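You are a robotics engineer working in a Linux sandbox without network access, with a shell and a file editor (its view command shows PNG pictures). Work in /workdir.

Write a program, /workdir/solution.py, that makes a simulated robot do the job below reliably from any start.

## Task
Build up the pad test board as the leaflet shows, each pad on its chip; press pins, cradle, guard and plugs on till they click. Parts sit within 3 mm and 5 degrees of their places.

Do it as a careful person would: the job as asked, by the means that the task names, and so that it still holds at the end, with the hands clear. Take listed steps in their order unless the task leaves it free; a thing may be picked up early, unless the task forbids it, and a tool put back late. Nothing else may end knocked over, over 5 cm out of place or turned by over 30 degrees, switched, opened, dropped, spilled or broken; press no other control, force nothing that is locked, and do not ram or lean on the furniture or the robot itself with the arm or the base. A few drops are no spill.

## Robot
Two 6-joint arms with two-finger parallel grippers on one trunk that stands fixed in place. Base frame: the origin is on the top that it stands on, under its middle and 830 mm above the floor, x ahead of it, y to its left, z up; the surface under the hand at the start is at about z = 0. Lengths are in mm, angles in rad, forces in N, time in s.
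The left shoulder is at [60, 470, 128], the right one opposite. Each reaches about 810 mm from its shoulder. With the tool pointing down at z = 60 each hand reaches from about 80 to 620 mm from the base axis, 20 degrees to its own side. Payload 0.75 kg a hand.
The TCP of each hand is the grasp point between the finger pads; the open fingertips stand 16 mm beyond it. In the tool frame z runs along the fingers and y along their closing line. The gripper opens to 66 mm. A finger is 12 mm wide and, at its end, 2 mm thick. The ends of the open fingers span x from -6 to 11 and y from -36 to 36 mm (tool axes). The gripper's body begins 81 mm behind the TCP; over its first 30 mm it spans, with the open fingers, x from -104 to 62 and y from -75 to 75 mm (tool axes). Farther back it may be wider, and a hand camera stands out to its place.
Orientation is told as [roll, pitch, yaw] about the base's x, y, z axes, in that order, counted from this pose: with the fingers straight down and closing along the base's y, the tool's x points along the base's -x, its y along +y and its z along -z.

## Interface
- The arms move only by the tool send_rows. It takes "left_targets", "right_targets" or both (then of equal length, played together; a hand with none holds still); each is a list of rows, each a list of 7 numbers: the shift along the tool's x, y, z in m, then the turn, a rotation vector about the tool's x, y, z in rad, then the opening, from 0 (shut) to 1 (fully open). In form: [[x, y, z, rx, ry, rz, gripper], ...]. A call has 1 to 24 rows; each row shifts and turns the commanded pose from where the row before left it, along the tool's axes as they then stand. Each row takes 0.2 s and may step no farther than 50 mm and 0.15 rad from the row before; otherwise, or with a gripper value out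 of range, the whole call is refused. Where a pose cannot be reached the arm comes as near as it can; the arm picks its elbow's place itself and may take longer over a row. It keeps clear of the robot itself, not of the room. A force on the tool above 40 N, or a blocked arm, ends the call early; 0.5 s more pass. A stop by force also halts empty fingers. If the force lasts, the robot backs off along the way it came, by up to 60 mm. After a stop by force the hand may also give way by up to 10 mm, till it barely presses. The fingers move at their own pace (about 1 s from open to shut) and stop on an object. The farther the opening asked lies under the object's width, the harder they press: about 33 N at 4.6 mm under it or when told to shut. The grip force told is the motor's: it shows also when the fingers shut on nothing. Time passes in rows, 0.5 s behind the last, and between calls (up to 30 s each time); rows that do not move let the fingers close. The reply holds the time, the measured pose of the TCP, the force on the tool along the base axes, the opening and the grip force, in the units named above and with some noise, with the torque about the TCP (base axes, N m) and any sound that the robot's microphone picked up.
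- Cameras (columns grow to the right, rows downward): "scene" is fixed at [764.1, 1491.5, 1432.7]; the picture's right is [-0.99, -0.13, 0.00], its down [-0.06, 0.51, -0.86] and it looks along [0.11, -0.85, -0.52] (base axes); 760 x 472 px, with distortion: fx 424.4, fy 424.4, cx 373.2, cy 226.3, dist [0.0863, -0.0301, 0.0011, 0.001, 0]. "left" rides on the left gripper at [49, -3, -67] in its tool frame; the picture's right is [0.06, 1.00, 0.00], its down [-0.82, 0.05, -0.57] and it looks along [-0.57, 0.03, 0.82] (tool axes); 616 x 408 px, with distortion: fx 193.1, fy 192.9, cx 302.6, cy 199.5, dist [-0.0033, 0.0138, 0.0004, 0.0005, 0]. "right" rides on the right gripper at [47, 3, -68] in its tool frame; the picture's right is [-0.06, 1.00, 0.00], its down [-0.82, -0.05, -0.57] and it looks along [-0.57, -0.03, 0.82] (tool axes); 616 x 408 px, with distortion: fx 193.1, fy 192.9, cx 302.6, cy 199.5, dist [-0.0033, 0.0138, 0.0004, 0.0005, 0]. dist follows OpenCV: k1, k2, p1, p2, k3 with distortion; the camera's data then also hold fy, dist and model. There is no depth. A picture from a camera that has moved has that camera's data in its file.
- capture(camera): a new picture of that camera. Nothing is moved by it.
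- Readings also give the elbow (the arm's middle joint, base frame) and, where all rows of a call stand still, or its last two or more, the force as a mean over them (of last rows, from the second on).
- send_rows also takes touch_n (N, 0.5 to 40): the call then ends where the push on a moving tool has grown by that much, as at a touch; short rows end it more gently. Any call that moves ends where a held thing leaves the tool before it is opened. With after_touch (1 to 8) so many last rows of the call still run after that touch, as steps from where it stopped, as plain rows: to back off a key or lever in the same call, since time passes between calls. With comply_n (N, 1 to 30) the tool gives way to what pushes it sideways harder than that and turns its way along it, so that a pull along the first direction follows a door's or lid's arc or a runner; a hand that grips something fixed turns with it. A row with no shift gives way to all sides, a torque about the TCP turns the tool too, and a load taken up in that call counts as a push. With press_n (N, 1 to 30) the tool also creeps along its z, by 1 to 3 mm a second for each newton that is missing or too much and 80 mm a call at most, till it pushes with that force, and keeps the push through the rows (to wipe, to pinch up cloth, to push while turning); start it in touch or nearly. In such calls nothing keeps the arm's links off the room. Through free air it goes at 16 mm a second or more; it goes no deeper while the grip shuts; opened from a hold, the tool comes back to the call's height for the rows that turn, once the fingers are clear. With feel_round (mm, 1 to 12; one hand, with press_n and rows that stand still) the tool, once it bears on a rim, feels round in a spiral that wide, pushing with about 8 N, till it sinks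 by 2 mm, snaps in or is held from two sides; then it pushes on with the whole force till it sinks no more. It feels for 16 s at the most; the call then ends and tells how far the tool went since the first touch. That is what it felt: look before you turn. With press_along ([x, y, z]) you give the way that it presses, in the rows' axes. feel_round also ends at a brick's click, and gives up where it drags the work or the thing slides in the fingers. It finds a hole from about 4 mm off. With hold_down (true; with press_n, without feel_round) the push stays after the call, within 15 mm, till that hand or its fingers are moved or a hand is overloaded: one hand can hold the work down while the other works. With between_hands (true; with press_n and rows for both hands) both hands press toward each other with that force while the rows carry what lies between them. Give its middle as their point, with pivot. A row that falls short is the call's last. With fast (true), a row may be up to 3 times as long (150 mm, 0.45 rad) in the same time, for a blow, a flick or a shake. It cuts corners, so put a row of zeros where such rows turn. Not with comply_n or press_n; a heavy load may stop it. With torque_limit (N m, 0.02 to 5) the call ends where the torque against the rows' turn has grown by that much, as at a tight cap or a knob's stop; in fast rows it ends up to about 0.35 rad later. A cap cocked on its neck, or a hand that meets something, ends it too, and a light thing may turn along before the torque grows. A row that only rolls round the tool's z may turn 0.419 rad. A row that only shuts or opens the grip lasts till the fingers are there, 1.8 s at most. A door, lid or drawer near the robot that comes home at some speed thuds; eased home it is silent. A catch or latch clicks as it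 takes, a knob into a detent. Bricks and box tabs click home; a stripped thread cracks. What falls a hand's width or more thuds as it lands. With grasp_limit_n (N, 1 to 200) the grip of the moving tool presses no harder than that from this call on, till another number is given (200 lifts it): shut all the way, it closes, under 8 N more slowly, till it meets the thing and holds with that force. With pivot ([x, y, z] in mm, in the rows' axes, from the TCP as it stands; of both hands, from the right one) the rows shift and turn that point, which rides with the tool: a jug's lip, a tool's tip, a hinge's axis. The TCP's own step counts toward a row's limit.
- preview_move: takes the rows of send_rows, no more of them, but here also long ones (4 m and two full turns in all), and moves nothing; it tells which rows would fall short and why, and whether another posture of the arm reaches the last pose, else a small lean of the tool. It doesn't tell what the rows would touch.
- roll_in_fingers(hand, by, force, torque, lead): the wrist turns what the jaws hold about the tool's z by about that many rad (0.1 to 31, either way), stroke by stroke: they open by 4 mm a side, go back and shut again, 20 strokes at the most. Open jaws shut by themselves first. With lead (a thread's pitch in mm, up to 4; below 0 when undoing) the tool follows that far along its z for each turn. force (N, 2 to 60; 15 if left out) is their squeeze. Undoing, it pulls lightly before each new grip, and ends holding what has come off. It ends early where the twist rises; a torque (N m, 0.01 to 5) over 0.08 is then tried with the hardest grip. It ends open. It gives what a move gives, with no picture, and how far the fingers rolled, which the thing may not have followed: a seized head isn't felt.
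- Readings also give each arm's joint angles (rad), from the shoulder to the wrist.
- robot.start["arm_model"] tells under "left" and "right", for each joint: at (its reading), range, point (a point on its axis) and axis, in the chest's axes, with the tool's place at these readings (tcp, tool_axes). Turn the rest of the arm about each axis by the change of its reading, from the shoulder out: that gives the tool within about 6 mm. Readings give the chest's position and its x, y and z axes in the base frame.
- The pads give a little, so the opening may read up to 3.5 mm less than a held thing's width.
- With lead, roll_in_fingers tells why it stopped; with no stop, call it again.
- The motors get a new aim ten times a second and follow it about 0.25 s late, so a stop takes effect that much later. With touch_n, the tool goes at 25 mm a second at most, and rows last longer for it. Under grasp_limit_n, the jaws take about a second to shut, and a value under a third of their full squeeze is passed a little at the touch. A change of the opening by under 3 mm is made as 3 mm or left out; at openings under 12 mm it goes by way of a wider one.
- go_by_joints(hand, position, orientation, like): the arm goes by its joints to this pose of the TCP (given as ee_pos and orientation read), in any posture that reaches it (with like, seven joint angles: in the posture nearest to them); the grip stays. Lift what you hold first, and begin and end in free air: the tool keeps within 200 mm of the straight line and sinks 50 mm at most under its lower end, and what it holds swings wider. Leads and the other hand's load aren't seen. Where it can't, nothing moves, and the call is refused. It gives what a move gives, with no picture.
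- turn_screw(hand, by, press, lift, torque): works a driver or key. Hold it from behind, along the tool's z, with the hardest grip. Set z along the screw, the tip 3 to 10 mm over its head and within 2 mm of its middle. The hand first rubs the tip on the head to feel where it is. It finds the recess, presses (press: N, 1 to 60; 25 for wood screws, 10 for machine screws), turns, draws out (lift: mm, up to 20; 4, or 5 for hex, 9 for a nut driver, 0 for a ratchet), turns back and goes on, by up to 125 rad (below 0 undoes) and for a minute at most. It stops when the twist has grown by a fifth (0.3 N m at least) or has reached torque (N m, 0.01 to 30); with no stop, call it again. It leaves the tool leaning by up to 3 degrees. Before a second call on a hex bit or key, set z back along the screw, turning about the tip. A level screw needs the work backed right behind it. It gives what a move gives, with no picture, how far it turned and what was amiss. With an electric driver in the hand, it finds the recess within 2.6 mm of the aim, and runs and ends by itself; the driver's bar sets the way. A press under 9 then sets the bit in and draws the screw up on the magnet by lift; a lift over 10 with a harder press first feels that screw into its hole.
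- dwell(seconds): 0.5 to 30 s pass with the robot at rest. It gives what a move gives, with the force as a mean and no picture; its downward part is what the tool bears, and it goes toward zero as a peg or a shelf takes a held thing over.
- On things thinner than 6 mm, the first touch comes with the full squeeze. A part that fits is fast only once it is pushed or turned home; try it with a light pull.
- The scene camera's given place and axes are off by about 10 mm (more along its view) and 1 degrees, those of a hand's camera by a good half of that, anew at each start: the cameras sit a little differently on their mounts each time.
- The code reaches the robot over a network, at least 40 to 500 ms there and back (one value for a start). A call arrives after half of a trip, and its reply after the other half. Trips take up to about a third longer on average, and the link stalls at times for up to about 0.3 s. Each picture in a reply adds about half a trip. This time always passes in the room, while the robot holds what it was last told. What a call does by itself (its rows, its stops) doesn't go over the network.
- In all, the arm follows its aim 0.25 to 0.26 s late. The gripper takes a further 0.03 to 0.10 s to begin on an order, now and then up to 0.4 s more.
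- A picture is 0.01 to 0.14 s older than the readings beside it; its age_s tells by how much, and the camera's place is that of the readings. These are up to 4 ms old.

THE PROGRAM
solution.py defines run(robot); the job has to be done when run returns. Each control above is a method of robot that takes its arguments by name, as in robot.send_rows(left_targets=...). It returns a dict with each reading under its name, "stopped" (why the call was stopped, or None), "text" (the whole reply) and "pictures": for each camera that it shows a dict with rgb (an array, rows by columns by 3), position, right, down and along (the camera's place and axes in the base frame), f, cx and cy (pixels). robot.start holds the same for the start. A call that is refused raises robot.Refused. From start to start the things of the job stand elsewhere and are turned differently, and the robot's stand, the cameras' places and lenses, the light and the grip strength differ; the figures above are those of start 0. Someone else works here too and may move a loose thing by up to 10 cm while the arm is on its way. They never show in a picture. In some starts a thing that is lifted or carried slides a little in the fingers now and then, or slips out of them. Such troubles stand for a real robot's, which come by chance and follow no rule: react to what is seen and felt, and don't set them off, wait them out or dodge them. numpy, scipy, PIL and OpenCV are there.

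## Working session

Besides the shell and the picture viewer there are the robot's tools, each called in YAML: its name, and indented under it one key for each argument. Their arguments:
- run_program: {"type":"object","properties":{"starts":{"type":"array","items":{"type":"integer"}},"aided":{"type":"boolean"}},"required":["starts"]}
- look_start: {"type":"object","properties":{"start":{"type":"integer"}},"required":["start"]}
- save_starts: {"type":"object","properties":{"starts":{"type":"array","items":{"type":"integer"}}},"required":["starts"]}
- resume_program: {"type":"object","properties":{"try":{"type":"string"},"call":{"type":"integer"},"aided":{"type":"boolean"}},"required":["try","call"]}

Start 0 reads:
time: 0.0
left_ee_pos: [337.0, 108.7, 217.6]
left_orientation: [0.012, 0.007, -0.002]
left_ft_force: [0.3, -0.1, 0.9]
left_wrist_torque: [-0.03, 0.01, 0.0]
left_opening: 66.0
left_gripper_force: 0.0
left_joint angles: [0.916, 0.351, 0.0, 1.126, 0.0, 1.679, 0.915]
left_elbow: [157.0, 344.0, 388.9]
right_ee_pos: [327.0, -136.3, 246.6]
right_orientation: [-0.009, 0.007, 0.0]
right_ft_force: [0.8, -0.1, 0.5]
right_wrist_torque: [-0.05, -0.01, 0.02]
right_opening: 66.0
right_gripper_force: 0.0
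right_joint angles: [0.895, 0.253, 0.0, 1.175, 0.0, 1.726, 0.895]
right_elbow: [143.2, -365.9, 403.8]
chest position: [0.2, 0.0, 128.0]
chest axes: [[1.0, -0.0002, 0.0], [0.0002, 1.0, 0.0], [0.0, 0.0, 1.0]]
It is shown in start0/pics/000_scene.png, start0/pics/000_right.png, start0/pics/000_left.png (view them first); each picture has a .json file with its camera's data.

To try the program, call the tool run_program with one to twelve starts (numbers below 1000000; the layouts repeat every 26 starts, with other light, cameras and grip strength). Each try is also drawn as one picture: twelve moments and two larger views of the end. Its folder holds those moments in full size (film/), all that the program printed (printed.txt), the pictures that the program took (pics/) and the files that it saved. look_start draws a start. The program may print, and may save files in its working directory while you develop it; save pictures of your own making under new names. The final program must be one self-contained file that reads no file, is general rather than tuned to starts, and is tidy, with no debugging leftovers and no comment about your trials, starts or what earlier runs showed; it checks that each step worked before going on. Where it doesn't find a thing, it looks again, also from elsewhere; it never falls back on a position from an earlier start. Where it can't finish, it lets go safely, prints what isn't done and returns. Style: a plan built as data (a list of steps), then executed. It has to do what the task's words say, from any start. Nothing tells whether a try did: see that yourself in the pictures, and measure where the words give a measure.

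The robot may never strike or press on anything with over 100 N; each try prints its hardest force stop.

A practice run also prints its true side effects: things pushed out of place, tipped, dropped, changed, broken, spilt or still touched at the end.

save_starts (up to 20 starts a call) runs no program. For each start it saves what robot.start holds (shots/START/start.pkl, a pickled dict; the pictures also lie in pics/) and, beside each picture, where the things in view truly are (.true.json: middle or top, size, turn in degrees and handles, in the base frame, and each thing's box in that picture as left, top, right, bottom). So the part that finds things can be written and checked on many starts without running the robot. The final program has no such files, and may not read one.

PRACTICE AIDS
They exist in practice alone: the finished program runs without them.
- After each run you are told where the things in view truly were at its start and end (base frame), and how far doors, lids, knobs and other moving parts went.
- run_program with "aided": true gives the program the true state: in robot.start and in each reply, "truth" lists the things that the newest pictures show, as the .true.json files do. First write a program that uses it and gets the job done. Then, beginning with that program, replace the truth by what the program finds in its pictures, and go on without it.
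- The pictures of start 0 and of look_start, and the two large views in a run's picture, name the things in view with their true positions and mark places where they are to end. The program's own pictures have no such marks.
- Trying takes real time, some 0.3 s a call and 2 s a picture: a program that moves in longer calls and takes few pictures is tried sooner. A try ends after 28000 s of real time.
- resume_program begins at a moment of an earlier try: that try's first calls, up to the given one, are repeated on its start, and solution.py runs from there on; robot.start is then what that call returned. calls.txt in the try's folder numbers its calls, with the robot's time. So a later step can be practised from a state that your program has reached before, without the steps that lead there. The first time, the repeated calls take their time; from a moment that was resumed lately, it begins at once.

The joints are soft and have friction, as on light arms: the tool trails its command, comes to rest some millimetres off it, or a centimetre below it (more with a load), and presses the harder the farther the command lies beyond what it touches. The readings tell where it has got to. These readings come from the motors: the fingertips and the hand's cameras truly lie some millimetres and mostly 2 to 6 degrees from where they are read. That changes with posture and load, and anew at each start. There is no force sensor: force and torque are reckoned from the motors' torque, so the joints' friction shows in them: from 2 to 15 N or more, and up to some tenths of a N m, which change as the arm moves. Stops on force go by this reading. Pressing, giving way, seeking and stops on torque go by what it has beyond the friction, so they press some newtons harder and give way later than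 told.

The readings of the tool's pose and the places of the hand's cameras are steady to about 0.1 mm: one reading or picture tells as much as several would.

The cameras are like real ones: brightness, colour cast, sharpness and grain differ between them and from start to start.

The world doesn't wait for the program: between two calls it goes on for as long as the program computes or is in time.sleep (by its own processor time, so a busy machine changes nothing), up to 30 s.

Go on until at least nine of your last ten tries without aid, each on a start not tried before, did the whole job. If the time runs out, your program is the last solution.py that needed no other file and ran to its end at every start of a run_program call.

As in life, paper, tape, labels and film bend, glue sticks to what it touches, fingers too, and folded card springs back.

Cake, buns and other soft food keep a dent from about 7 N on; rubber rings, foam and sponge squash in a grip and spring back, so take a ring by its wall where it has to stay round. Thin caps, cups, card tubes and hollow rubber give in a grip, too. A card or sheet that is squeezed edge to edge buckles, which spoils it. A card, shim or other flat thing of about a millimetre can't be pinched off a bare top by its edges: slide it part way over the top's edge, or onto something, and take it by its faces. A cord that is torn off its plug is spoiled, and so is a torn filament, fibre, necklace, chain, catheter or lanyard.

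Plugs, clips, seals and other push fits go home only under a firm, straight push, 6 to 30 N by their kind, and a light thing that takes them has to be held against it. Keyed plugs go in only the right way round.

```bash
cd /workdir; ls -laR . | head -50; cat start0/pics/*.json; nproc; free -g; python3 -V; pip list 2>/dev/null
```

```text
.:
total 16
drwxr-xr-x  4 agent agent 4096 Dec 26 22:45 .
drwxr-xr-x 22 root  root  4096 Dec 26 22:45 ..
drwxr-xr-x  2 agent agent 4096 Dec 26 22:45 pics
drwxr-xr-x  3 agent agent 4096 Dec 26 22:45 start0

./pics:
total 8
drwxr-xr-x 2 agent agent 4096 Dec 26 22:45 .
drwxr-xr-x 4 agent agent 4096 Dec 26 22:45 ..

./start0:
total 12
drwxr-xr-x 3 agent agent 4096 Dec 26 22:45 .
drwxr-xr-x 4 agent agent 4096 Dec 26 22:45 ..
drwxr-xr-x 2 agent agent 4096 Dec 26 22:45 pics

./start0/pics:
total 1288
drwxr-xr-x 2 agent agent   4096 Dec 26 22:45 .
drwxr-xr-x 3 agent agent   4096 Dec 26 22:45 ..
-rw-r--r-- 1 agent agent    273 Jan  1  1970 000_left.json
-rw-r--r-- 1 agent agent 381507 Jan  1  1970 000_left.png
-rw-r--r-- 1 agent agent    276 Jan  1  1970 000_right.json
-rw-r--r-- 1 agent agent 341275 Jan  1  1970 000_right.png
-rw-r--r-- 1 agent agent    272 Jan  1  1970 000_scene.json
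-rw-r--r-- 1 agent agent 565619 Jan  1  1970 000_scene.png
{"position": [289.0, 105.4, 284.8], "right": [-0.0581, 0.9982, 0.0125], "down": [0.8216, 0.0408, 0.5687], "along": [0.5672, 0.0433, -0.8225], "f": 193.1, "cx": 302.6, "cy": 199.5, "fy": 192.9, "dist": [-0.0033, 0.0138, 0.0004, 0.0005, 0], "model": "radial", "age_s": 0.016}{"position": [279.5, -132.9, 315.8], "right": [0.0591, 0.9982, -0.0092], "down": [0.8213, -0.0435, 0.5688], "along": [0.5674, -0.0412, -0.8224], "f": 193.1, "cx": 302.6, "cy": 199.5, "fy": 192.9, "dist": [-0.0033, 0.0138, 0.0004, 0.0005, 0], "model": "radial", "age_s": 0.039}{"position": [764.1, 1491.5, 1432.7], "right": [-0.9921, -0.1256, 0.0], "down": [-0.0648, 0.5116, -0.8568], "along": [0.1076, -0.85, -0.5157], "f": 424.4, "cx": 373.2, "cy": 226.3, "fy": 424.4, "dist": [0.0863, -0.0301, 0.0011, 0.001, 0], "model": "radial", "age_s": 0.03}2
               total        used        free      shared  buff/cache   available
Mem:               3           0           3           0           0           3
Swap:              0           0           0
Python 3.13.15
```

View /workdir/start0/pics/000_scene.png

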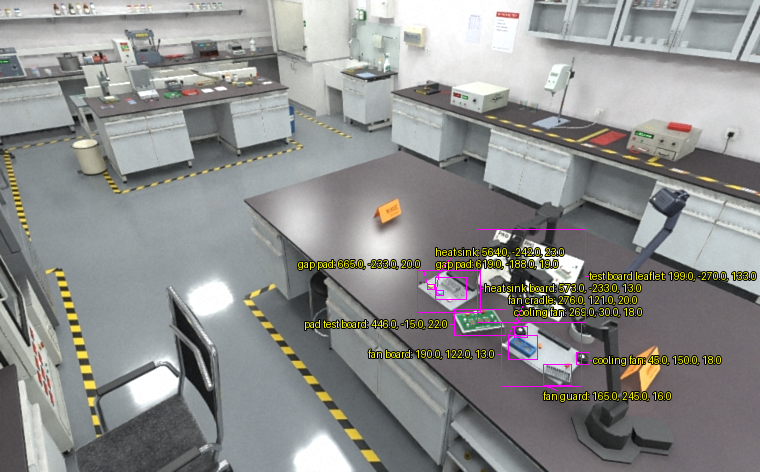

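View /workdir/start0/pics/000_right.png

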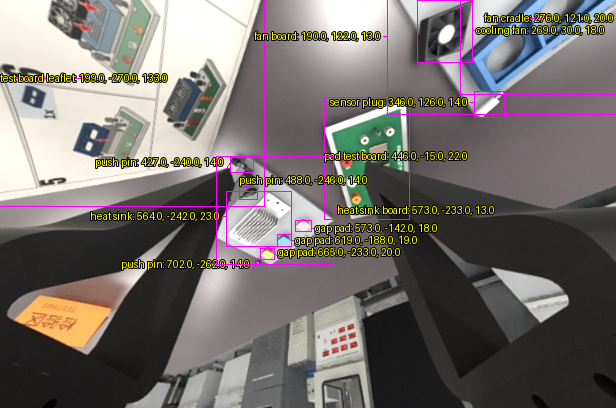

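View /workdir/start0/pics/000_left.png

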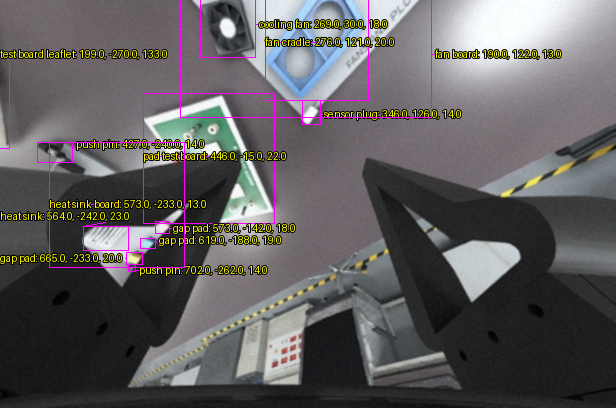

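save_starts:
  starts: [0,1,2,3,4,5,6,7,8,9,10,11,12,13,14,15,16,17,18,19]

```text
shots/0: start.pkl, pics/000_scene.true.json, pics/000_right.true.json, pics/000_left.true.json
shots/1: start.pkl, pics/000_scene.true.json, pics/000_right.true.json, pics/000_left.true.json
shots/2: start.pkl, pics/000_scene.true.json, pics/000_right.true.json, pics/000_left.true.json
start 3: the simulator could not run this start; take another
shots/4: start.pkl, pics/000_scene.true.json, pics/000_right.true.json, pics/000_left.true.json
shots/5: start.pkl, pics/000_scene.true.json, pics/000_right.true.json, pics/000_left.true.json
start 6: the simulator could not run this start; take another
shots/7: start.pkl, pics/000_scene.true.json, pics/000_right.true.json, pics/000_left.true.json
shots/8: start.pkl, pics/000_scene.true.json, pics/000_right.true.json, pics/000_left.true.json
shots/9: start.pkl, pics/000_scene.true.json, pics/000_right.true.json, pics/000_left.true.json
shots/10: start.pkl, pics/000_scene.true.json, pics/000_right.true.json, pics/000_left.true.json
shots/11: start.pkl, pics/000_scene.true.json, pics/000_right.true.json, pics/000_left.true.json
shots/12: start.pkl, pics/000_scene.true.json, pics/000_right.true.json, pics/000_left.true.json
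shots/13: start.pkl, pics/000_scene.true.json, pics/000_right.true.json, pics/000_left.true.json
shots/14: start.pkl, pics/000_scene.true.json, pics/000_right.true.json, pics/000_left.true.json
shots/15: start.pkl, pics/000_scene.true.json, pics/000_right.true.json, pics/000_left.true.json
start 16: the simulator could not run this start; take another
shots/17: start.pkl, pics/000_scene.true.json, pics/000_right.true.json, pics/000_left.true.json
start 18: the simulator could not run this start; take another
shots/19: start.pkl, pics/000_scene.true.json, pics/000_right.true.json, pics/000_left.true.json
```

look_start:
  start: 1

```text
time: 0.0
left_ee_pos: [353.3, 31.0, 216.3]
left_orientation: [0.012, 0.009, -0.002]
left_ft_force: [-1.9, 4.4, -2.8]
left_wrist_torque: [-0.08, -0.11, -0.03]
left_opening: 65.9
left_gripper_force: 0.1
left_joint angles: [0.981, 0.799, 0.0, 0.354, 0.002, 2.004, 0.979]
left_elbow: [203.0, 256.8, 293.9]
right_ee_pos: [332.0, -255.6, 289.3]
right_orientation: [-0.009, 0.007, 0.0]
right_ft_force: [0.2, -0.2, 0.3]
right_wrist_torque: [0.03, 0.02, 0.0]
right_opening: 65.9
right_gripper_force: 0.1
right_joint angles: [0.668, -0.016, 0.0, 1.386, -0.002, 1.784, 0.667]
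right_elbow: [103.1, -436.1, 429.1]
chest position: [-0.1, -0.0, 128.1]
chest axes: [[1.0, -0.0002, 0.0], [0.0002, 1.0, 0.0], [0.0, 0.0, 1.0]]
pictures: runs/002_start1/pics/000_scene.png, runs/002_start1/pics/000_right.png, runs/002_start1/pics/000_left.png
```

```bash
cd /workdir; ls -R shots/0 runs; for f in shots/0/pics/*.true.json; do echo $f; cat $f; echo; done; python3 -c "
import pickle
d=pickle.load(open('shots/0/start.pkl','rb'))
for k,v in d.items():
    if k=='pictures':
        for c,p in v.items(): print(c,{a:(b if a!='rgb' else b.shape) for a,b in p.items()})
    else: print(k,repr(v))
"
```

```text
runs:
002_start1

runs/002_start1:
pics

runs/002_start1/pics:
000_left.json
000_left.png
000_right.json
000_right.png
000_scene.json
000_scene.png

shots/0:
pics
start.pkl

shots/0/pics:
000_left.json
000_left.png
000_left.true.json
000_right.json
000_right.png
000_right.true.json
000_scene.json
000_scene.png
000_scene.true.json
shots/0/pics/000_left.true.json
{"time_s": 0.0, "things": [{"name": "pad test board", "centre": [446.0, -15.0, 22.0], "size": [200.0, 116.0, 44.0], "yaw": 18.0, "tilt": 0, "foot_top_z": [0.0, 44.0], "box": [143, 93, 274, 223]}, {"name": "gap pad", "centre": [619.0, -188.0, 19.0], "size": [24.0, 24.0, 6.0], "yaw": 135.0, "tilt": 0, "foot_top_z": [16.0, 22.0], "box": [140, 238, 155, 248]}, {"name": "gap pad", "centre": [573.0, -142.0, 18.0], "size": [24.0, 24.0, 4.0], "yaw": 135.0, "tilt": 0, "foot_top_z": [16.0, 20.0], "box": [155, 221, 169, 233]}, {"name": "gap pad", "centre": [665.0, -233.0, 20.0], "size": [24.0, 24.0, 8.0], "yaw": 135.0, "tilt": 0, "foot_top_z": [16.0, 24.0], "box": [126, 252, 142, 264]}, {"name": "heat sink", "centre": [564.0, -242.0, 23.0], "size": [164.0, 56.0, 30.0], "yaw": 135.0, "tilt": 0, "foot_top_z": [8.0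, 38.0], "box": [83, 226, 128, 250]}, {"name": "cooling fan", "centre": [269.0, 30.0, 18.0], "size": [40.0, 40.0, 20.0], "yaw": 14.0, "tilt": 0, "foot_top_z": [8.0, 28.0], "box": [200, -5, 255, 57]}, {"name": "cooling fan", "centre": [45.0, 150.0, 18.0], "size": [40.0, 40.0, 20.0], "yaw": 79.0, "tilt": 0, "foot_top_z": [8.0, 28.0]}, {"name": "push pin", "centre": [702.0, -262.0, 14.0], "size": [14.0, 14.0, 42.0], "yaw": -96.0, "tilt": 114, "foot_top_z": [-3.0, 32.0], "box": [128, 264, 135, 271]}, {"name": "push pin", "centre": [488.0, -246.0, 14.0], "size": [14.0, 14.0, 42.0], "yaw": -108.0, "tilt": 83, "foot_top_z": [3.0, 24.0]}, {"name": "push pin", "centre": [427.0, -240.0, 14.0], "size": [14.0, 14.0, 42.0], "yaw": -119.0, "tilt": 112, "foot_top_z": [-1.0, 29.0], "box": [37, 142, 72, 162]}, {"name": "fan cradle", "centre": [276.0, 121.0, 20.0], "size": [97.0, 57.0, 23.0], "yaw": 139.0, "tilt": 0, "foot_top_z": [8.0, 31.0], "box": [265, -12, 368, 100]}, {"name": "fan guard", "centre": [165.0, 245.0, 16.0], "size": [92.0, 48.0, 15.0], "yaw": 159.0, "tilt": 0, "foot_top_z": [8.0, 23.0]}, {"name": "sensor plug", "centre": [346.0, 126.0, 14.0], "size": [13.0, 13.0, 32.0], "yaw": -121.0, "tilt": 90, "foot_top_z": [7.0, 22.0], "box": [302, 100, 320, 124]}, {"name": "test board leaflet", "centre": [199.0, -270.0, 133.0], "size": [420.0, 193.0, 265.0], "yaw": 146.0, "tilt": 0, "foot_top_z": [0.0, 265.0], "box": [-65, -45, 9, 148]}, {"name": "fan board", "centre": [190.0, 122.0, 13.0], "size": [260.0, 220.0, 26.0], "yaw": 139.0, "tilt": 0, "foot_top_z": [0.0, 26.0], "box": [180, -14, 431, 117]}, {"name": "heat sink board", "centre": [573.0, -233.0, 13.0], "size": [230.0, 220.0, 26.0], "yaw": 135.0, "tilt": 0, "foot_top_z": [0.0, 26.0], "box": [49, 142, 184, 267]}]}
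shots/0/pics/000_right.true.json
{"time_s": 0.0, "things": [{"name": "pad test board", "centre": [446.0, -15.0, 22.0], "size": [200.0, 116.0, 44.0], "yaw": 18.0, "tilt": 0, "foot_top_z": [0.0, 44.0], "box": [324, 97, 409, 219]}, {"name": "gap pad", "centre": [619.0, -188.0, 19.0], "size": [24.0, 24.0, 6.0], "yaw": 135.0, "tilt": 0, "foot_top_z": [16.0, 22.0], "box": [277, 234, 291, 246]}, {"name": "gap pad", "centre": [573.0, -142.0, 18.0], "size": [24.0, 24.0, 4.0], "yaw": 135.0, "tilt": 0, "foot_top_z": [16.0, 20.0], "box": [295, 220, 311, 231]}, {"name": "gap pad", "centre": [665.0, -233.0, 20.0], "size": [24.0, 24.0, 8.0], "yaw": 135.0, "tilt": 0, "foot_top_z": [16.0, 24.0], "box": [260, 248, 274, 259]}, {"name": "heat sink", "centre": [564.0, -242.0, 23.0], "size": [164.0, 56.0, 30.0], "yaw": 135.0, "tilt": 0, "foot_top_z": [8.0, 38.0], "box": [226, 191, 291, 246]}, {"name": "cooling fan", "centre": [269.0, 30.0, 18.0], "size": [40.0, 40.0, 20.0], "yaw": 14.0, "tilt": 0, "foot_top_z": [8.0, 28.0], "box": [417, 0, 472, 62]}, {"name": "cooling fan", "centre": [45.0, 150.0, 18.0], "size": [40.0, 40.0, 20.0], "yaw": 79.0, "tilt": 0, "foot_top_z": [8.0, 28.0]}, {"name": "push pin", "centre": [702.0, -262.0, 14.0], "size": [14.0, 14.0, 42.0], "yaw": -96.0, "tilt": 114, "foot_top_z": [-3.0, 32.0], "box": [256, 259, 261, 264]}, {"name": "push pin", "centre": [488.0, -246.0, 14.0], "size": [14.0, 14.0, 42.0], "yaw": -108.0, "tilt": 83, "foot_top_z": [3.0, 24.0], "box": [239, 187, 257, 199]}, {"name": "push pin", "centre": [427.0, -240.0, 14.0], "size": [14.0, 14.0, 42.0], "yaw": -119.0, "tilt": 112, "foot_top_z": [-1.0, 29.0], "box": [230, 157, 253, 172]}, {"name": "fan cradle", "centre": [276.0, 121.0, 20.0], "size": [97.0, 57.0, 23.0], "yaw": 139.0, "tilt": 0, "foot_top_z":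 [8.0, 31.0], "box": [460, -39, 635, 94]}, {"name": "fan guard", "centre": [165.0, 245.0, 16.0], "size": [92.0, 48.0, 15.0], "yaw": 159.0, "tilt": 0, "foot_top_z": [8.0, 23.0]}, {"name": "sensor plug", "centre": [346.0, 126.0, 14.0], "size": [13.0, 13.0, 32.0], "yaw": -121.0, "tilt": 90, "foot_top_z": [7.0, 22.0], "box": [474, 91, 504, 117]}, {"name": "test board leaflet", "centre": [199.0, -270.0, 133.0], "size": [420.0, 193.0, 265.0], "yaw": 146.0, "tilt": 0, "foot_top_z": [0.0, 265.0], "box": [-65, -45, 264, 206]}, {"name": "fan board", "centre": [190.0, 122.0, 13.0], "size": [260.0, 220.0, 26.0], "yaw": 139.0, "tilt": 0, "foot_top_z": [0.0, 26.0], "box": [387, -46, 672, 114]}, {"name": "heat sink board", "centre": [573.0, -233.0, 13.0], "size": [230.0, 220.0, 26.0], "yaw": 135.0, "tilt": 0, "foot_top_z": [0.0, 26.0], "box": [216, 156, 333, 264]}]}
shots/0/pics/000_scene.true.json
{"time_s": 0.0, "things": [{"name": "pad test board", "centre": [446.0, -15.0, 22.0], "size": [200.0, 116.0, 44.0], "yaw": 18.0, "tilt": 0, "foot_top_z": [0.0, 44.0], "box": [454, 309, 505, 335]}, {"name": "gap pad", "centre": [619.0, -188.0, 19.0], "size": [24.0, 24.0, 6.0], "yaw": 135.0, "tilt": 0, "foot_top_z": [16.0, 22.0], "box": [436, 290, 443, 295]}, {"name": "gap pad", "centre": [573.0, -142.0, 18.0], "size": [24.0, 24.0, 4.0], "yaw": 135.0, "tilt": 0, "foot_top_z": [16.0, 20.0]}, {"name": "gap pad", "centre": [665.0, -233.0, 20.0], "size": [24.0, 24.0, 8.0], "yaw": 135.0, "tilt": 0, "foot_top_z": [16.0, 24.0], "box": [427, 284, 434, 289]}, {"name": "heat sink", "centre": [564.0, -242.0, 23.0], "size": [164.0, 56.0, 30.0], "yaw": 135.0, "tilt": 0, "foot_top_z": [8.0, 38.0], "box": [435, 277, 466, 299]}, {"name": "cooling fan", "centre": [269.0, 30.0, 18.0], "size": [40.0, 40.0, 20.0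], "yaw": 14.0, "tilt": 0, "foot_top_z": [8.0, 28.0], "box": [514, 326, 527, 337]}, {"name": "cooling fan", "centre": [45.0, 150.0, 18.0], "size": [40.0, 40.0, 20.0], "yaw": 79.0, "tilt": 0, "foot_top_z": [8.0, 28.0], "box": [576, 352, 589, 364]}, {"name": "push pin", "centre": [702.0, -262.0, 14.0], "size": [14.0, 14.0, 42.0], "yaw": -96.0, "tilt": 114, "foot_top_z": [-3.0, 32.0]}, {"name": "push pin", "centre": [488.0, -246.0, 14.0], "size": [14.0, 14.0, 42.0], "yaw": -108.0, "tilt": 83, "foot_top_z": [3.0, 24.0]}, {"name": "push pin", "centre": [427.0, -240.0, 14.0], "size": [14.0, 14.0, 42.0], "yaw": -119.0, "tilt": 112, "foot_top_z": [-1.0, 29.0]}, {"name": "fan cradle", "centre": [276.0, 121.0, 20.0], "size": [97.0, 57.0, 23.0], "yaw": 139.0, "tilt": 0, "foot_top_z": [8.0, 31.0], "box": [508, 335, 537, 359]}, {"name": "fan guard", "centre": [165.0, 245.0, 16.0], "size": [92.0, 48.0, 15.0], "yaw": 159.0, "tilt": 0, "foot_top_z": [8.0, 23.0], "box": [543, 364, 571, 385]}, {"name": "sensor plug", "centre": [346.0, 126.0, 14.0], "size": [13.0, 13.0, 32.0], "yaw": -121.0, "tilt": 90, "foot_top_z": [7.0, 22.0]}, {"name": "test board leaflet", "centre": [199.0, -270.0, 133.0], "size": [420.0, 193.0, 265.0], "yaw": 146.0, "tilt": 0, "foot_top_z": [0.0, 265.0], "box": [477, 229, 585, 322]}, {"name": "fan board", "centre": [190.0, 122.0, 13.0], "size": [260.0, 220.0, 26.0], "yaw": 139.0, "tilt": 0, "foot_top_z": [0.0, 26.0], "box": [501, 322, 581, 386]}, {"name": "heat sink board", "centre": [573.0, -233.0, 13.0], "size": [230.0, 220.0, 26.0], "yaw": 135.0, "tilt": 0, "foot_top_z": [0.0, 26.0], "box": [417, 270, 480, 312]}]}
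stopped None
text 'time: 0.0\nleft_ee_pos: [337.0, 108.7, 217.6]\nleft_orientation: [0.012, 0.007, -0.002]\nleft_ft_force: [0.3, -0.1, 0.9]\nleft_wrist_torque: [-0.03, 0.01, 0.0]\nleft_opening: 66.0\nleft_gripper_force: 0.0\nleft_joint angles: [0.916, 0.351, 0.0, 1.126, 0.0, 1.679, 0.915]\nleft_elbow: [157.0, 344.0, 388.9]\nright_ee_pos: [327.0, -136.3, 246.6]\nright_orientation: [-0.009, 0.007, 0.0]\nright_ft_force: [0.8, -0.1, 0.5]\nright_wrist_torque: [-0.05, -0.01, 0.02]\nright_opening: 66.0\nright_gripper_force: 0.0\nright_joint angles: [0.895, 0.253, 0.0, 1.175, 0.0, 1.726, 0.895]\nright_elbow: [143.2, -365.9, 403.8]\nchest position: [0.2, 0.0, 128.0]\nchest axes: [[1.0, -0.0002, 0.0], [0.0002, 1.0, 0.0], [0.0, 0.0, 1.0]]'
time 0.0
left_ee_pos [337.0, 108.7, 217.6]
left_orientation [0.012, 0.007, -0.002]
left_ft_force [0.3, -0.1, 0.9]
left_wrist_torque [-0.03, 0.01, 0.0]
left_opening 66.0
left_gripper_force 0.0
left_joint angles [0.916, 0.351, 0.0, 1.126, 0.0, 1.679, 0.915]
left_elbow [157.0, 344.0, 388.9]
right_ee_pos [327.0, -136.3, 246.6]
right_orientation [-0.009, 0.007, 0.0]
right_ft_force [0.8, -0.1, 0.5]
right_wrist_torque [-0.05, -0.01, 0.02]
right_opening 66.0
right_gripper_force 0.0
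right_joint angles [0.895, 0.253, 0.0, 1.175, 0.0, 1.726, 0.895]
right_elbow [143.2, -365.9, 403.8]
chest position [0.2, 0.0, 128.0]
chest axes [[1.0, -0.0002, 0.0], [0.0002, 1.0, 0.0], [0.0, 0.0, 1.0]]
scene {'position': array([ 764.1, 1491.5, 1432.7]), 'right': array([-0.9921, -0.1256,  0.    ]), 'down': array([-0.0648,  0.5116, -0.8568]), 'along': array([ 0.1076, -0.85  , -0.5157]), 'f': 424.4, 'cx': 373.2, 'cy': 226.3, 'fy': 424.4, 'dist': array([ 0.0863, -0.0301,  0.0011,  0.001 ,  0.    ]), 'model': 'radial', 'age_s': 0.03, 'rgb': (472, 760, 3)}
right {'position': array([ 279.5, -132.9,  315.8]), 'right': array([ 0.0591,  0.9982, -0.0092]), 'down': array([ 0.8213, -0.0435,  0.5688]), 'along': array([ 0.5674, -0.0412, -0.8224]), 'f': 193.1, 'cx': 302.6, 'cy': 199.5, 'fy': 192.9, 'dist': array([-0.0033,  0.0138,  0.0004,  0.0005,  0.    ]), 'model': 'radial', 'age_s': 0.039, 'rgb': (408, 616, 3)}
left {'position': array([289. , 105.4, 284.8]), 'right': array([-0.0581,  0.9982,  0.0125]), 'down': array([0.8216, 0.0408, 0.5687]), 'along': array([ 0.5672,  0.0433, -0.8225]), 'f': 193.1, 'cx': 302.6, 'cy': 199.5, 'fy': 192.9, 'dist': array([-0.0033,  0.0138,  0.0004,  0.0005,  0.    ]), 'model': 'radial', 'age_s': 0.016, 'rgb': (408, 616, 3)}
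arm_model {'left': {'at': [0.91682, 0.35116, 0.0, 1.12591, -0.00035, 1.67901, 0.91455], 'range': [[-3.05433, 3.05433], [-1.81514, 1.22173], [0.0, 0.0], [0.03491, 3.10669], [-3.05433, 3.05433], [-1.8326, 2.19911], [-3.05433, 3.05433]], 'point': [[60.0, 470.0, -48.0], [60.0, 470.0, 0.0], [60.0, 470.0, 0.0], [156.8, 343.7, 261.2], [277.9, 185.7, 280.0], [338.5, 106.7, 289.3], [337.6, 107.9, 184.6]], 'axis': [[0.0, 0.0, -1.0], [0.7937, 0.6083, 0.0], [0.0, 0.0, 0.0], [0.7937, 0.6083, 0.0], [-0.6057, 0.7902, -0.0936], [0.7937, 0.6083, 0.0003], [0.0085, -0.0116, 0.9999]], 'slides': [False, False, False, False, False, False, False], 'tcp': [336.9, 109.0, 89.6], 'tool_axes': [[-1.0, 0.0015, 0.0077], [0.0015, 0.9999, 0.0116], [-0.0077, 0.0116, -0.9999]]}, 'right': {'at': [0.89588, 0.25307, 0.0, 1.17461, 0.0007, 1.72613, 0.89448], 'range': [[-3.05433, 3.05433], [-1.81514, 1.22173], [0.0, 0.0], [0.03491, 3.10669], [-3.05433, 3.05433], [-1.8326, 2.19911], [-3.05433, 3.05433]], 'point': [[60.0, -470.0, -48.0], [60.0, -470.0, 0.0], [60.0, -470.0, 0.0], [143.0, -366.3, 275.6], [266.7, -211.8, 304.1], [328.5, -134.5, 318.4], [327.7, -135.5, 213.6]], 'axis': [[0.0, 0.0, 1.0], [-0.7807, 0.6249, 0.0], [0.0, 0.0, 0.0], [-0.7807, 0.6249, 0.0], [0.6185, 0.7727, 0.1426], [-0.7808, 0.6248, 0.0006], [-0.0081, -0.0091, -0.9999]], 'slides': [False, False, False, False, False, False, False], 'tcp': [327.0, -136.4, 118.6], 'tool_axes': [[-1.0, -0.0005, 0.0073], [-0.0006, 1.0, -0.0091], [-0.0073, -0.0091, -0.9999]]}}
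```

View /workdir/runs/002_start1/pics/000_scene.png

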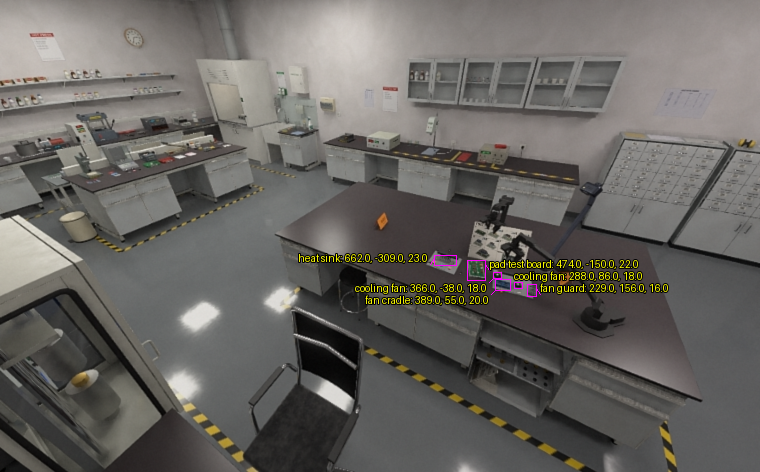

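save_starts:
  starts: [20,21,22,23,24,25,26,27,29,32,42,44]

```text
shots/20: start.pkl, pics/000_scene.true.json, pics/000_right.true.json, pics/000_left.true.json
shots/21: start.pkl, pics/000_scene.true.json, pics/000_right.true.json, pics/000_left.true.json
start 22: the simulator could not run this start; take another
shots/23: start.pkl, pics/000_scene.true.json, pics/000_right.true.json, pics/000_left.true.json
shots/24: start.pkl, pics/000_scene.true.json, pics/000_right.true.json, pics/000_left.true.json
shots/25: start.pkl, pics/000_scene.true.json, pics/000_right.true.json, pics/000_left.true.json
shots/26: start.pkl, pics/000_scene.true.json, pics/000_right.true.json, pics/000_left.true.json
shots/27: start.pkl, pics/000_scene.true.json, pics/000_right.true.json, pics/000_left.true.json
start 29: the simulator could not run this start; take another
shots/32: start.pkl, pics/000_scene.true.json, pics/000_right.true.json, pics/000_left.true.json
shots/42: start.pkl, pics/000_scene.true.json, pics/000_right.true.json, pics/000_left.true.json
start 44: the simulator could not run this start; take another
```

```bash
cd /workdir; cat > lay.py <<'E'
import json,glob,pickle,sys,os
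for s in sorted(int(x) for x in os.listdir('shots')):
    if not os.path.exists(f'shots/{s}/start.pkl'): continue
    T={}
    for f in glob.glob(f'shots/{s}/pics/*.true.json'):
        for t in json.load(open(f))['things']:
            T[(t['name'],tuple(t['centre']))]=t
    d=pickle.load(open(f'shots/{s}/start.pkl','rb'))
    print('==',s,d['left_ee_pos'],d['right_ee_pos'],d['arm_model']['left']['point'][1],d['pictures']['left']['f'],d['pictures']['right']['f'], d['pictures']['left']['rgb'].shape)
    if len(sys.argv)>1 and str(s) not in sys.argv[1:]: 
        print('   ',[(k[0],[int(x) for x in t['centre'][:2]],int(t['yaw'])) for k,t in sorted(T.items()) if 'board' in k[0]])
        continue
    for k,t in sorted(T.items()):
        print('  ',t['name'],t['centre'],t['size'],t['yaw'],t['tilt'],t['foot_top_z'],{a:b for a,b in t.items() if a not in('name','centre','size','yaw','tilt','foot_top_z','box')})
E
python3 lay.py 0 1 2
```

```text
== 0 [337.0, 108.7, 217.6] [327.0, -136.3, 246.6] [60.0, 470.0, 0.0] 193.1 193.1 (408, 616, 3)
   cooling fan [45.0, 150.0, 18.0] [40.0, 40.0, 20.0] 79.0 0 [8.0, 28.0] {}
   cooling fan [269.0, 30.0, 18.0] [40.0, 40.0, 20.0] 14.0 0 [8.0, 28.0] {}
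   fan board [190.0, 122.0, 13.0] [260.0, 220.0, 26.0] 139.0 0 [0.0, 26.0] {}
   fan cradle [276.0, 121.0, 20.0] [97.0, 57.0, 23.0] 139.0 0 [8.0, 31.0] {}
   fan guard [165.0, 245.0, 16.0] [92.0, 48.0, 15.0] 159.0 0 [8.0, 23.0] {}
   gap pad [573.0, -142.0, 18.0] [24.0, 24.0, 4.0] 135.0 0 [16.0, 20.0] {}
   gap pad [619.0, -188.0, 19.0] [24.0, 24.0, 6.0] 135.0 0 [16.0, 22.0] {}
   gap pad [665.0, -233.0, 20.0] [24.0, 24.0, 8.0] 135.0 0 [16.0, 24.0] {}
   heat sink [564.0, -242.0, 23.0] [164.0, 56.0, 30.0] 135.0 0 [8.0, 38.0] {}
   heat sink board [573.0, -233.0, 13.0] [230.0, 220.0, 26.0] 135.0 0 [0.0, 26.0] {}
   pad test board [446.0, -15.0, 22.0] [200.0, 116.0, 44.0] 18.0 0 [0.0, 44.0] {}
   push pin [427.0, -240.0, 14.0] [14.0, 14.0, 42.0] -119.0 112 [-1.0, 29.0] {}
   push pin [488.0, -246.0, 14.0] [14.0, 14.0, 42.0] -108.0 83 [3.0, 24.0] {}
   push pin [702.0, -262.0, 14.0] [14.0, 14.0, 42.0] -96.0 114 [-3.0, 32.0] {}
   sensor plug [346.0, 126.0, 14.0] [13.0, 13.0, 32.0] -121.0 90 [7.0, 22.0] {}
   test board leaflet [199.0, -270.0, 133.0] [420.0, 193.0, 265.0] 146.0 0 [0.0, 265.0] {}
== 1 [353.3, 31.0, 216.3] [332.0, -255.6, 289.3] [60.0, 470.0, 0.0] 193.1 193.1 (408, 616, 3)
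   cooling fan [288.0, 86.0, 18.0] [40.0, 40.0, 20.0] -114.0 0 [8.0, 28.0] {}
   cooling fan [366.0, -38.0, 18.0] [40.0, 40.0, 20.0] 83.0 0 [8.0, 28.0] {}
   fan cradle [389.0, 55.0, 20.0] [97.0, 57.0, 23.0] 143.0 0 [8.0, 31.0] {}
   fan guard [229.0, 156.0, 16.0] [92.0, 48.0, 15.0] -136.0 0 [8.0, 23.0] {}
   gap pad [672.0, -209.0, 18.0] [24.0, 24.0, 4.0] 134.0 0 [16.0, 20.0] {}
   gap pad [717.0, -255.0, 19.0] [24.0, 24.0, 6.0] 134.0 0 [16.0, 22.0] {}
   gap pad [763.0, -302.0, 20.0] [24.0, 24.0, 8.0] 134.0 0 [16.0, 24.0] {}
   heat sink [662.0, -309.0, 23.0] [164.0, 56.0, 30.0] 134.0 0 [8.0, 38.0] {}
   pad test board [474.0, -150.0, 22.0] [200.0, 116.0, 44.0] -118.0 0 [0.0, 44.0] {}
   push pin [559.0, -427.0, 6.0] [14.0, 14.0, 42.0] -49.0 82 [-7.0, 18.0] {}
   push pin [619.0, -135.0, 6.0] [14.0, 14.0, 42.0] -47.0 82 [-7.0, 18.0] {}
   push pin [642.0, -458.0, 6.0] [14.0, 14.0, 42.0] -127.0 83 [-6.0, 18.0] {}
   push pin [803.0, -321.0, 14.0] [14.0, 14.0, 42.0] -33.0 82 [4.0, 23.0] {}
   sensor plug [320.0, -79.0, 14.0] [13.0, 13.0, 32.0] -137.0 90 [7.0, 22.0] {}
   sensor plug [328.0, 155.0, 14.0] [13.0, 13.0, 32.0] 78.0 90 [7.0, 22.0] {}
   sensor plug [432.0, 101.0, 9.0] [13.0, 13.0, 32.0] 144.0 99 [-3.0, 20.0] {}
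== 2 [336.2, 112.0, 217.2] [332.0, -122.2, 216.9] [60.0, 470.0, 0.0] 193.1 193.1 (408, 616, 3)
   cooling fan [272.0, -194.0, 18.0] [40.0, 40.0, 20.0] 172.0 0 [8.0, 28.0] {}
   cooling fan [328.0, -131.0, 18.0] [40.0, 40.0, 20.0] -58.0 0 [8.0, 28.0] {}
   fan cradle [178.0, -151.0, 20.0] [97.0, 57.0, 23.0] 41.0 0 [8.0, 31.0] {}
   fan guard [265.0, -380.0, 15.0] [92.0, 48.0, 15.0] 25.0 10 [0.0, 29.0] {}
   gap pad [199.0, 208.0, 18.0] [24.0, 24.0, 4.0] -90.0 0 [16.0, 20.0] {}
   gap pad [200.0, 273.0, 19.0] [24.0, 24.0, 6.0] -90.0 0 [16.0, 22.0] {}
   gap pad [200.0, 338.0, 20.0] [24.0, 24.0, 8.0] -90.0 0 [16.0, 24.0] {}
   heat sink [277.0, 273.0, 23.0] [164.0, 56.0, 30.0] -90.0 0 [8.0, 38.0] {}
   pad test board [240.0, 20.0, 22.0] [200.0, 116.0, 44.0] -90.0 0 [0.0, 44.0] {}
   push pin [153.0, 184.0, 12.0] [14.0, 14.0, 42.0] 164.0 75 [0.0, 25.0] {}
   push pin [302.0, 125.0, 6.0] [14.0, 14.0, 42.0] 89.0 83 [-6.0, 18.0] {}
   push pin [363.0, 414.0, 6.0] [14.0, 14.0, 42.0] -54.0 83 [-6.0, 18.0] {}
   sensor plug [65.0, -228.0, 7.0] [13.0, 13.0, 32.0] -154.0 90 [-1.0, 14.0] {}
   sensor plug [190.0, -327.0, 14.0] [13.0, 13.0, 32.0] 28.0 90 [7.0, 22.0] {}
   sensor plug [259.0, -275.0, 14.0] [13.0, 13.0, 32.0] 72.0 90 [7.0, 22.0] {}
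   test board leaflet [523.0, 110.0, 133.0] [420.0, 193.0, 265.0] -90.0 0 [0.0, 265.0] {}
== 4 [270.2, 230.1, 313.8] [286.4, -45.0, 246.0] [60.0, 470.0, 0.0] 193.1 193.1 (408, 616, 3)
    [('pad test board', [486, 101], -62)]
== 5 [305.8, 179.7, 256.5] [336.0, -111.5, 217.9] [60.0, 470.0, 0.0] 193.1 193.1 (408, 616, 3)
    [('fan board', [561, 231], 46), ('heat sink board', [178, -147], 48), ('pad test board', [417, -17], 59), ('test board leaflet', [217, 274], 42)]
== 7 [343.3, 89.9, 238.3] [283.1, -213.1, 305.4] [60.0, 470.0, 0.0] 193.1 193.1 (408, 616, 3)
    [('fan board', [260, -245], -90), ('heat sink board', [260, 270], -90), ('pad test board', [243, 40], -18), ('test board leaflet', [513, 46], -95)]
== 8 [350.8, 52.0, 217.3] [297.5, -191.7, 290.8] [60.0, 470.0, 0.0] 193.1 193.1 (408, 616, 3)
    [('pad test board', [461, -136], 111)]
== 9 [390.2, 328.2, 271.5] [350.7, -48.5, 217.0] [60.0, 470.0, 0.0] 193.1 193.1 (408, 616, 3)
    [('pad test board', [472, 71], -21)]
== 10 [315.6, 275.4, 305.8] [347.6, -69.8, 217.2] [60.0, 470.0, 0.0] 193.1 193.1 (408, 616, 3)
    [('heat sink board', [196, -87], 46), ('pad test board', [400, 74], 143), ('test board leaflet', [158, 253], 39)]
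== 11 [298.6, 191.8, 308.6] [343.4, -86.8, 246.0] [60.0, 470.0, 0.0] 193.1 193.1 (408, 616, 3)
    [('pad test board', [357, 33], 140)]
== 12 [330.2, 128.5, 238.2] [354.0, -221.6, 219.2] [60.0, 470.0, 0.0] 193.1 193.1 (408, 616, 3)
    [('pad test board', [419, -54], -132)]
== 13 [316.3, 159.7, 277.7] [329.5, -131.5, 258.2] [60.0, 470.0, 0.0] 193.1 193.1 (408, 616, 3)
    [('pad test board', [399, -13], 121), ('test board leaflet', [160, 238], 45)]
== 14 [372.8, 189.9, 218.0] [323.8, -144.4, 218.2] [60.0, 470.0, 0.0] 193.1 193.1 (408, 616, 3)
    [('fan board', [278, -199], -89), ('heat sink board', [297, 321], -100), ('pad test board', [248, 62], -153), ('test board leaflet', [587, 67], -95)]
== 15 [284.4, 212.4, 303.7] [284.4, -56.9, 255.8] [60.0, 470.0, 0.0] 193.1 193.1 (408, 616, 3)
    [('pad test board', [367, 30], -44), ('test board leaflet', [277, 305], 44)]
== 17 [296.0, 195.5, 305.1] [396.0, -470.1, 204.8] [60.0, 470.0, 0.0] 193.1 193.1 (408, 616, 3)
    [('fan board', [546, 230], 47), ('pad test board', [340, -4], -44), ('test board leaflet', [236, 289], 51)]
== 19 [337.6, 108.7, 264.7] [386.1, -248.2, 218.1] [60.0, 470.0, 0.0] 193.1 193.1 (408, 616, 3)
    [('pad test board', [240, 20], -90)]
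== 20 [383.1, 280.4, 219.2] [284.3, -58.0, 270.7] [60.0, 470.0, 0.0] 193.1 193.1 (408, 616, 3)
    [('heat sink board', [242, -96], 55), ('pad test board', [431, 111], 130), ('test board leaflet', [269, 325], 46)]
== 21 [280.0, 217.2, 309.0] [287.1, -40.2, 239.8] [60.0, 470.0, 0.0] 193.1 193.1 (408, 616, 3)
    [('pad test board', [382, 14], 45), ('test board leaflet', [265, 260], 46)]
== 23 [308.6, 284.9, 283.7] [286.6, -46.6, 262.3] [60.0, 470.0, 0.0] 193.1 193.1 (408, 616, 3)
    [('pad test board', [453, 85], 45), ('test board leaflet', [185, 235], 37)]
== 24 [275.8, 223.0, 324.6] [352.4, -34.5, 216.8] [60.0, 470.0, 0.0] 193.1 193.1 (408, 616, 3)
    [('pad test board', [413, 87], -29)]
== 25 [365.3, 203.2, 218.5] [342.4, -90.8, 246.1] [60.0, 470.0, 0.0] 193.1 193.1 (408, 616, 3)
    [('fan board', [554, 216], 49), ('pad test board', [388, 15], -131), ('test board leaflet', [190, 235], 33)]
== 26 [370.6, 194.3, 218.5] [326.1, -717.7, 205.4] [60.0, 470.0, 0.0] 193.1 193.1 (408, 616, 3)
    [('fan board', [190, 122], 139), ('pad test board', [446, -15], 18)]
== 27 [352.2, 41.1, 216.7] [350.0, -297.5, 292.2] [60.0, 470.0, 0.0] 193.1 193.1 (408, 616, 3)
    [('pad test board', [474, -150], -118)]
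== 32 [349.1, 62.9, 217.1] [373.6, -243.9, 218.2] [60.0, 470.0, 0.0] 193.1 193.1 (408, 616, 3)
    [('pad test board', [424, -102], 132), ('test board leaflet', [210, -301], 134)]
== 42 [329.9, 129.4, 217.7] [315.7, -728.5, 204.9] [60.0, 470.0, 0.0] 193.1 193.1 (408, 616, 3)
    [('fan board', [128, 127], 137), ('pad test board', [339, -42], 135)]
```

```bash
cd /workdir; mkdir -p v; cat > mont.py <<'E'
import sys,pickle,numpy as np,cv2
def load(s): return pickle.load(open(f'shots/{s}/start.pkl','rb'))
ims=[]
for s in sys.argv[2:]:
    d=load(s)
    row=np.hstack([d['pictures'][c]['rgb'] for c in('left','right')]).copy()
    cv2.putText(row,s,(5,25),0,0.8,(255,0,0),2)
    ims.append(row)
cv2.imwrite(sys.argv[1],np.vstack(ims)[:,:,::-1])
E
python3 mont.py v/a.png 2 7 14 19; python3 mont.py v/b.png 5 10 17 26
```

```text
(no output)
```

View /workdir/v/a.png

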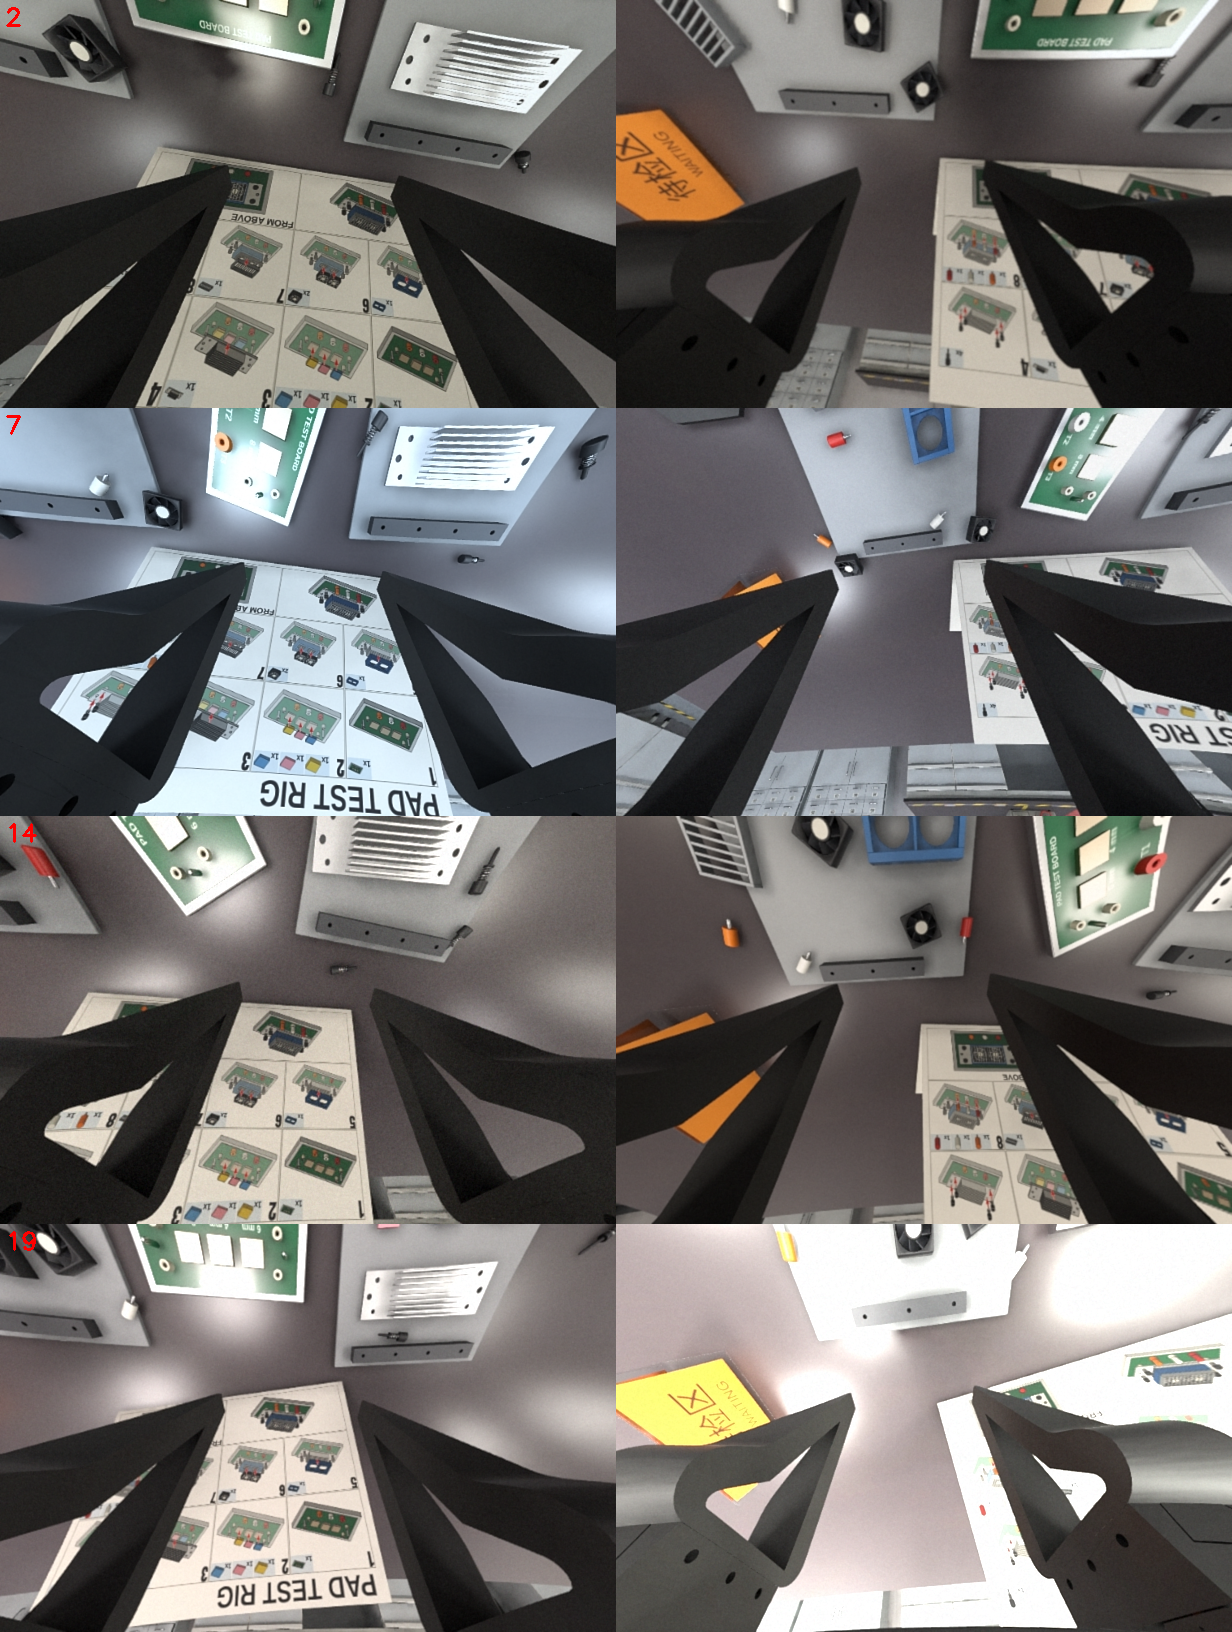

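```bash
cd /workdir; cat > lib0.py <<'E'
import numpy as np, pickle
from scipy.spatial.transform import Rotation as Rot
R0=np.diag([-1.,1,-1])
def rpy2R(o): return Rot.from_euler('xyz',o).as_matrix()@R0
def R2rpy(R): return Rot.from_matrix(R@R0).as_euler('xyz')
class Bot:
    def __init__(s,robot):
        s.r=robot; s.last=robot.start; s.cmd={}; s.g={}
        for h in('left','right'):
            s.cmd[h]=s.pose(h); s.g[h]=s.last[h+'_opening']/66
        s.log=[]
    def pose(s,h):
        return np.array(s.last[h+'_ee_pos'],float),rpy2R(s.last[h+'_orientation'])
    def send(s,**k):
        r=s.r.send_rows(**k); s.last={**s.last,**r}; return r
    def rows(s,h,p,R,g,step=45,rs=0.14):
        p0,Ra=s.cmd[h]; p=np.array(p,float)
        rv=Rot.from_matrix(Ra.T@R).as_rotvec()
        n=int(max(1,np.ceil(np.linalg.norm(p-p0)/step),np.ceil(np.linalg.norm(rv)/rs)))
        out=[];Rc=Ra
        for i in range(n):
            out.append([*(Rc.T@(p-p0)/n/1000),*(rv/n),min(1,g)]); Rc=Rc@Rot.from_rotvec(rv/n).as_matrix()
        return [[float(x) for x in r] for r in out]
    def move(s,h,p,R=None,g=None,step=45,**k):
        if R is None:R=s.cmd[h][1]
        if g is None:g=s.g[h]
        rows=s.rows(h,p,R,g,step)
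        for i in range(0,len(rows),24):
            r=s.send(**{h+'_targets':rows[i:i+24]},**k)
            if r['stopped']: print('STOP',r['stopped']); break
        s.cmd[h]=(np.array(p,float),R); s.g[h]=g
        if r['stopped']: s.cmd[h]=s.pose(h)
        return r
    def cap(s,h,tag=''):
        r=s.r.capture(camera=h)
        s.log.append((tag,h,{k:v for k,v in s.last.items() if k!='pictures'},r,s.cmd[h] if h in s.cmd else None))
        return r
    def save(s,f='log.pkl'): pickle.dump(s.log,open(f,'wb'))
def Rz(a): return Rot.from_euler('z',a,degrees=True).as_matrix()
def Ry(a): return Rot.from_euler('y',a,degrees=True).as_matrix()
def Rx(a): return Rot.from_euler('x',a,degrees=True).as_matrix()
E
cat > e1.py <<'E'
def run(robot):
    b=Bot(robot)
    print([x for x in dir(robot) if not x.startswith('_')])
    b.move('right',[250,-300,260])
    R=Ry(-25)@R0
    for y,x,z in [(110,400,230),(215,465,235),(110,465,235),(5,465,235),(5,425,160),(110,425,160),(215,425,160),(200,380,90),(110,380,90),(20,380,90)]:
        r=b.move('left',[x,y,z],R)
        print(r['text'],list(r.keys()),list(r.get('pictures',{}).keys()))
        r=b.cap('left')
        print(r['text'],list(r.keys()))
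    b.save()
E
cat lib0.py e1.py > solution.py
```

```text
(no output)
```

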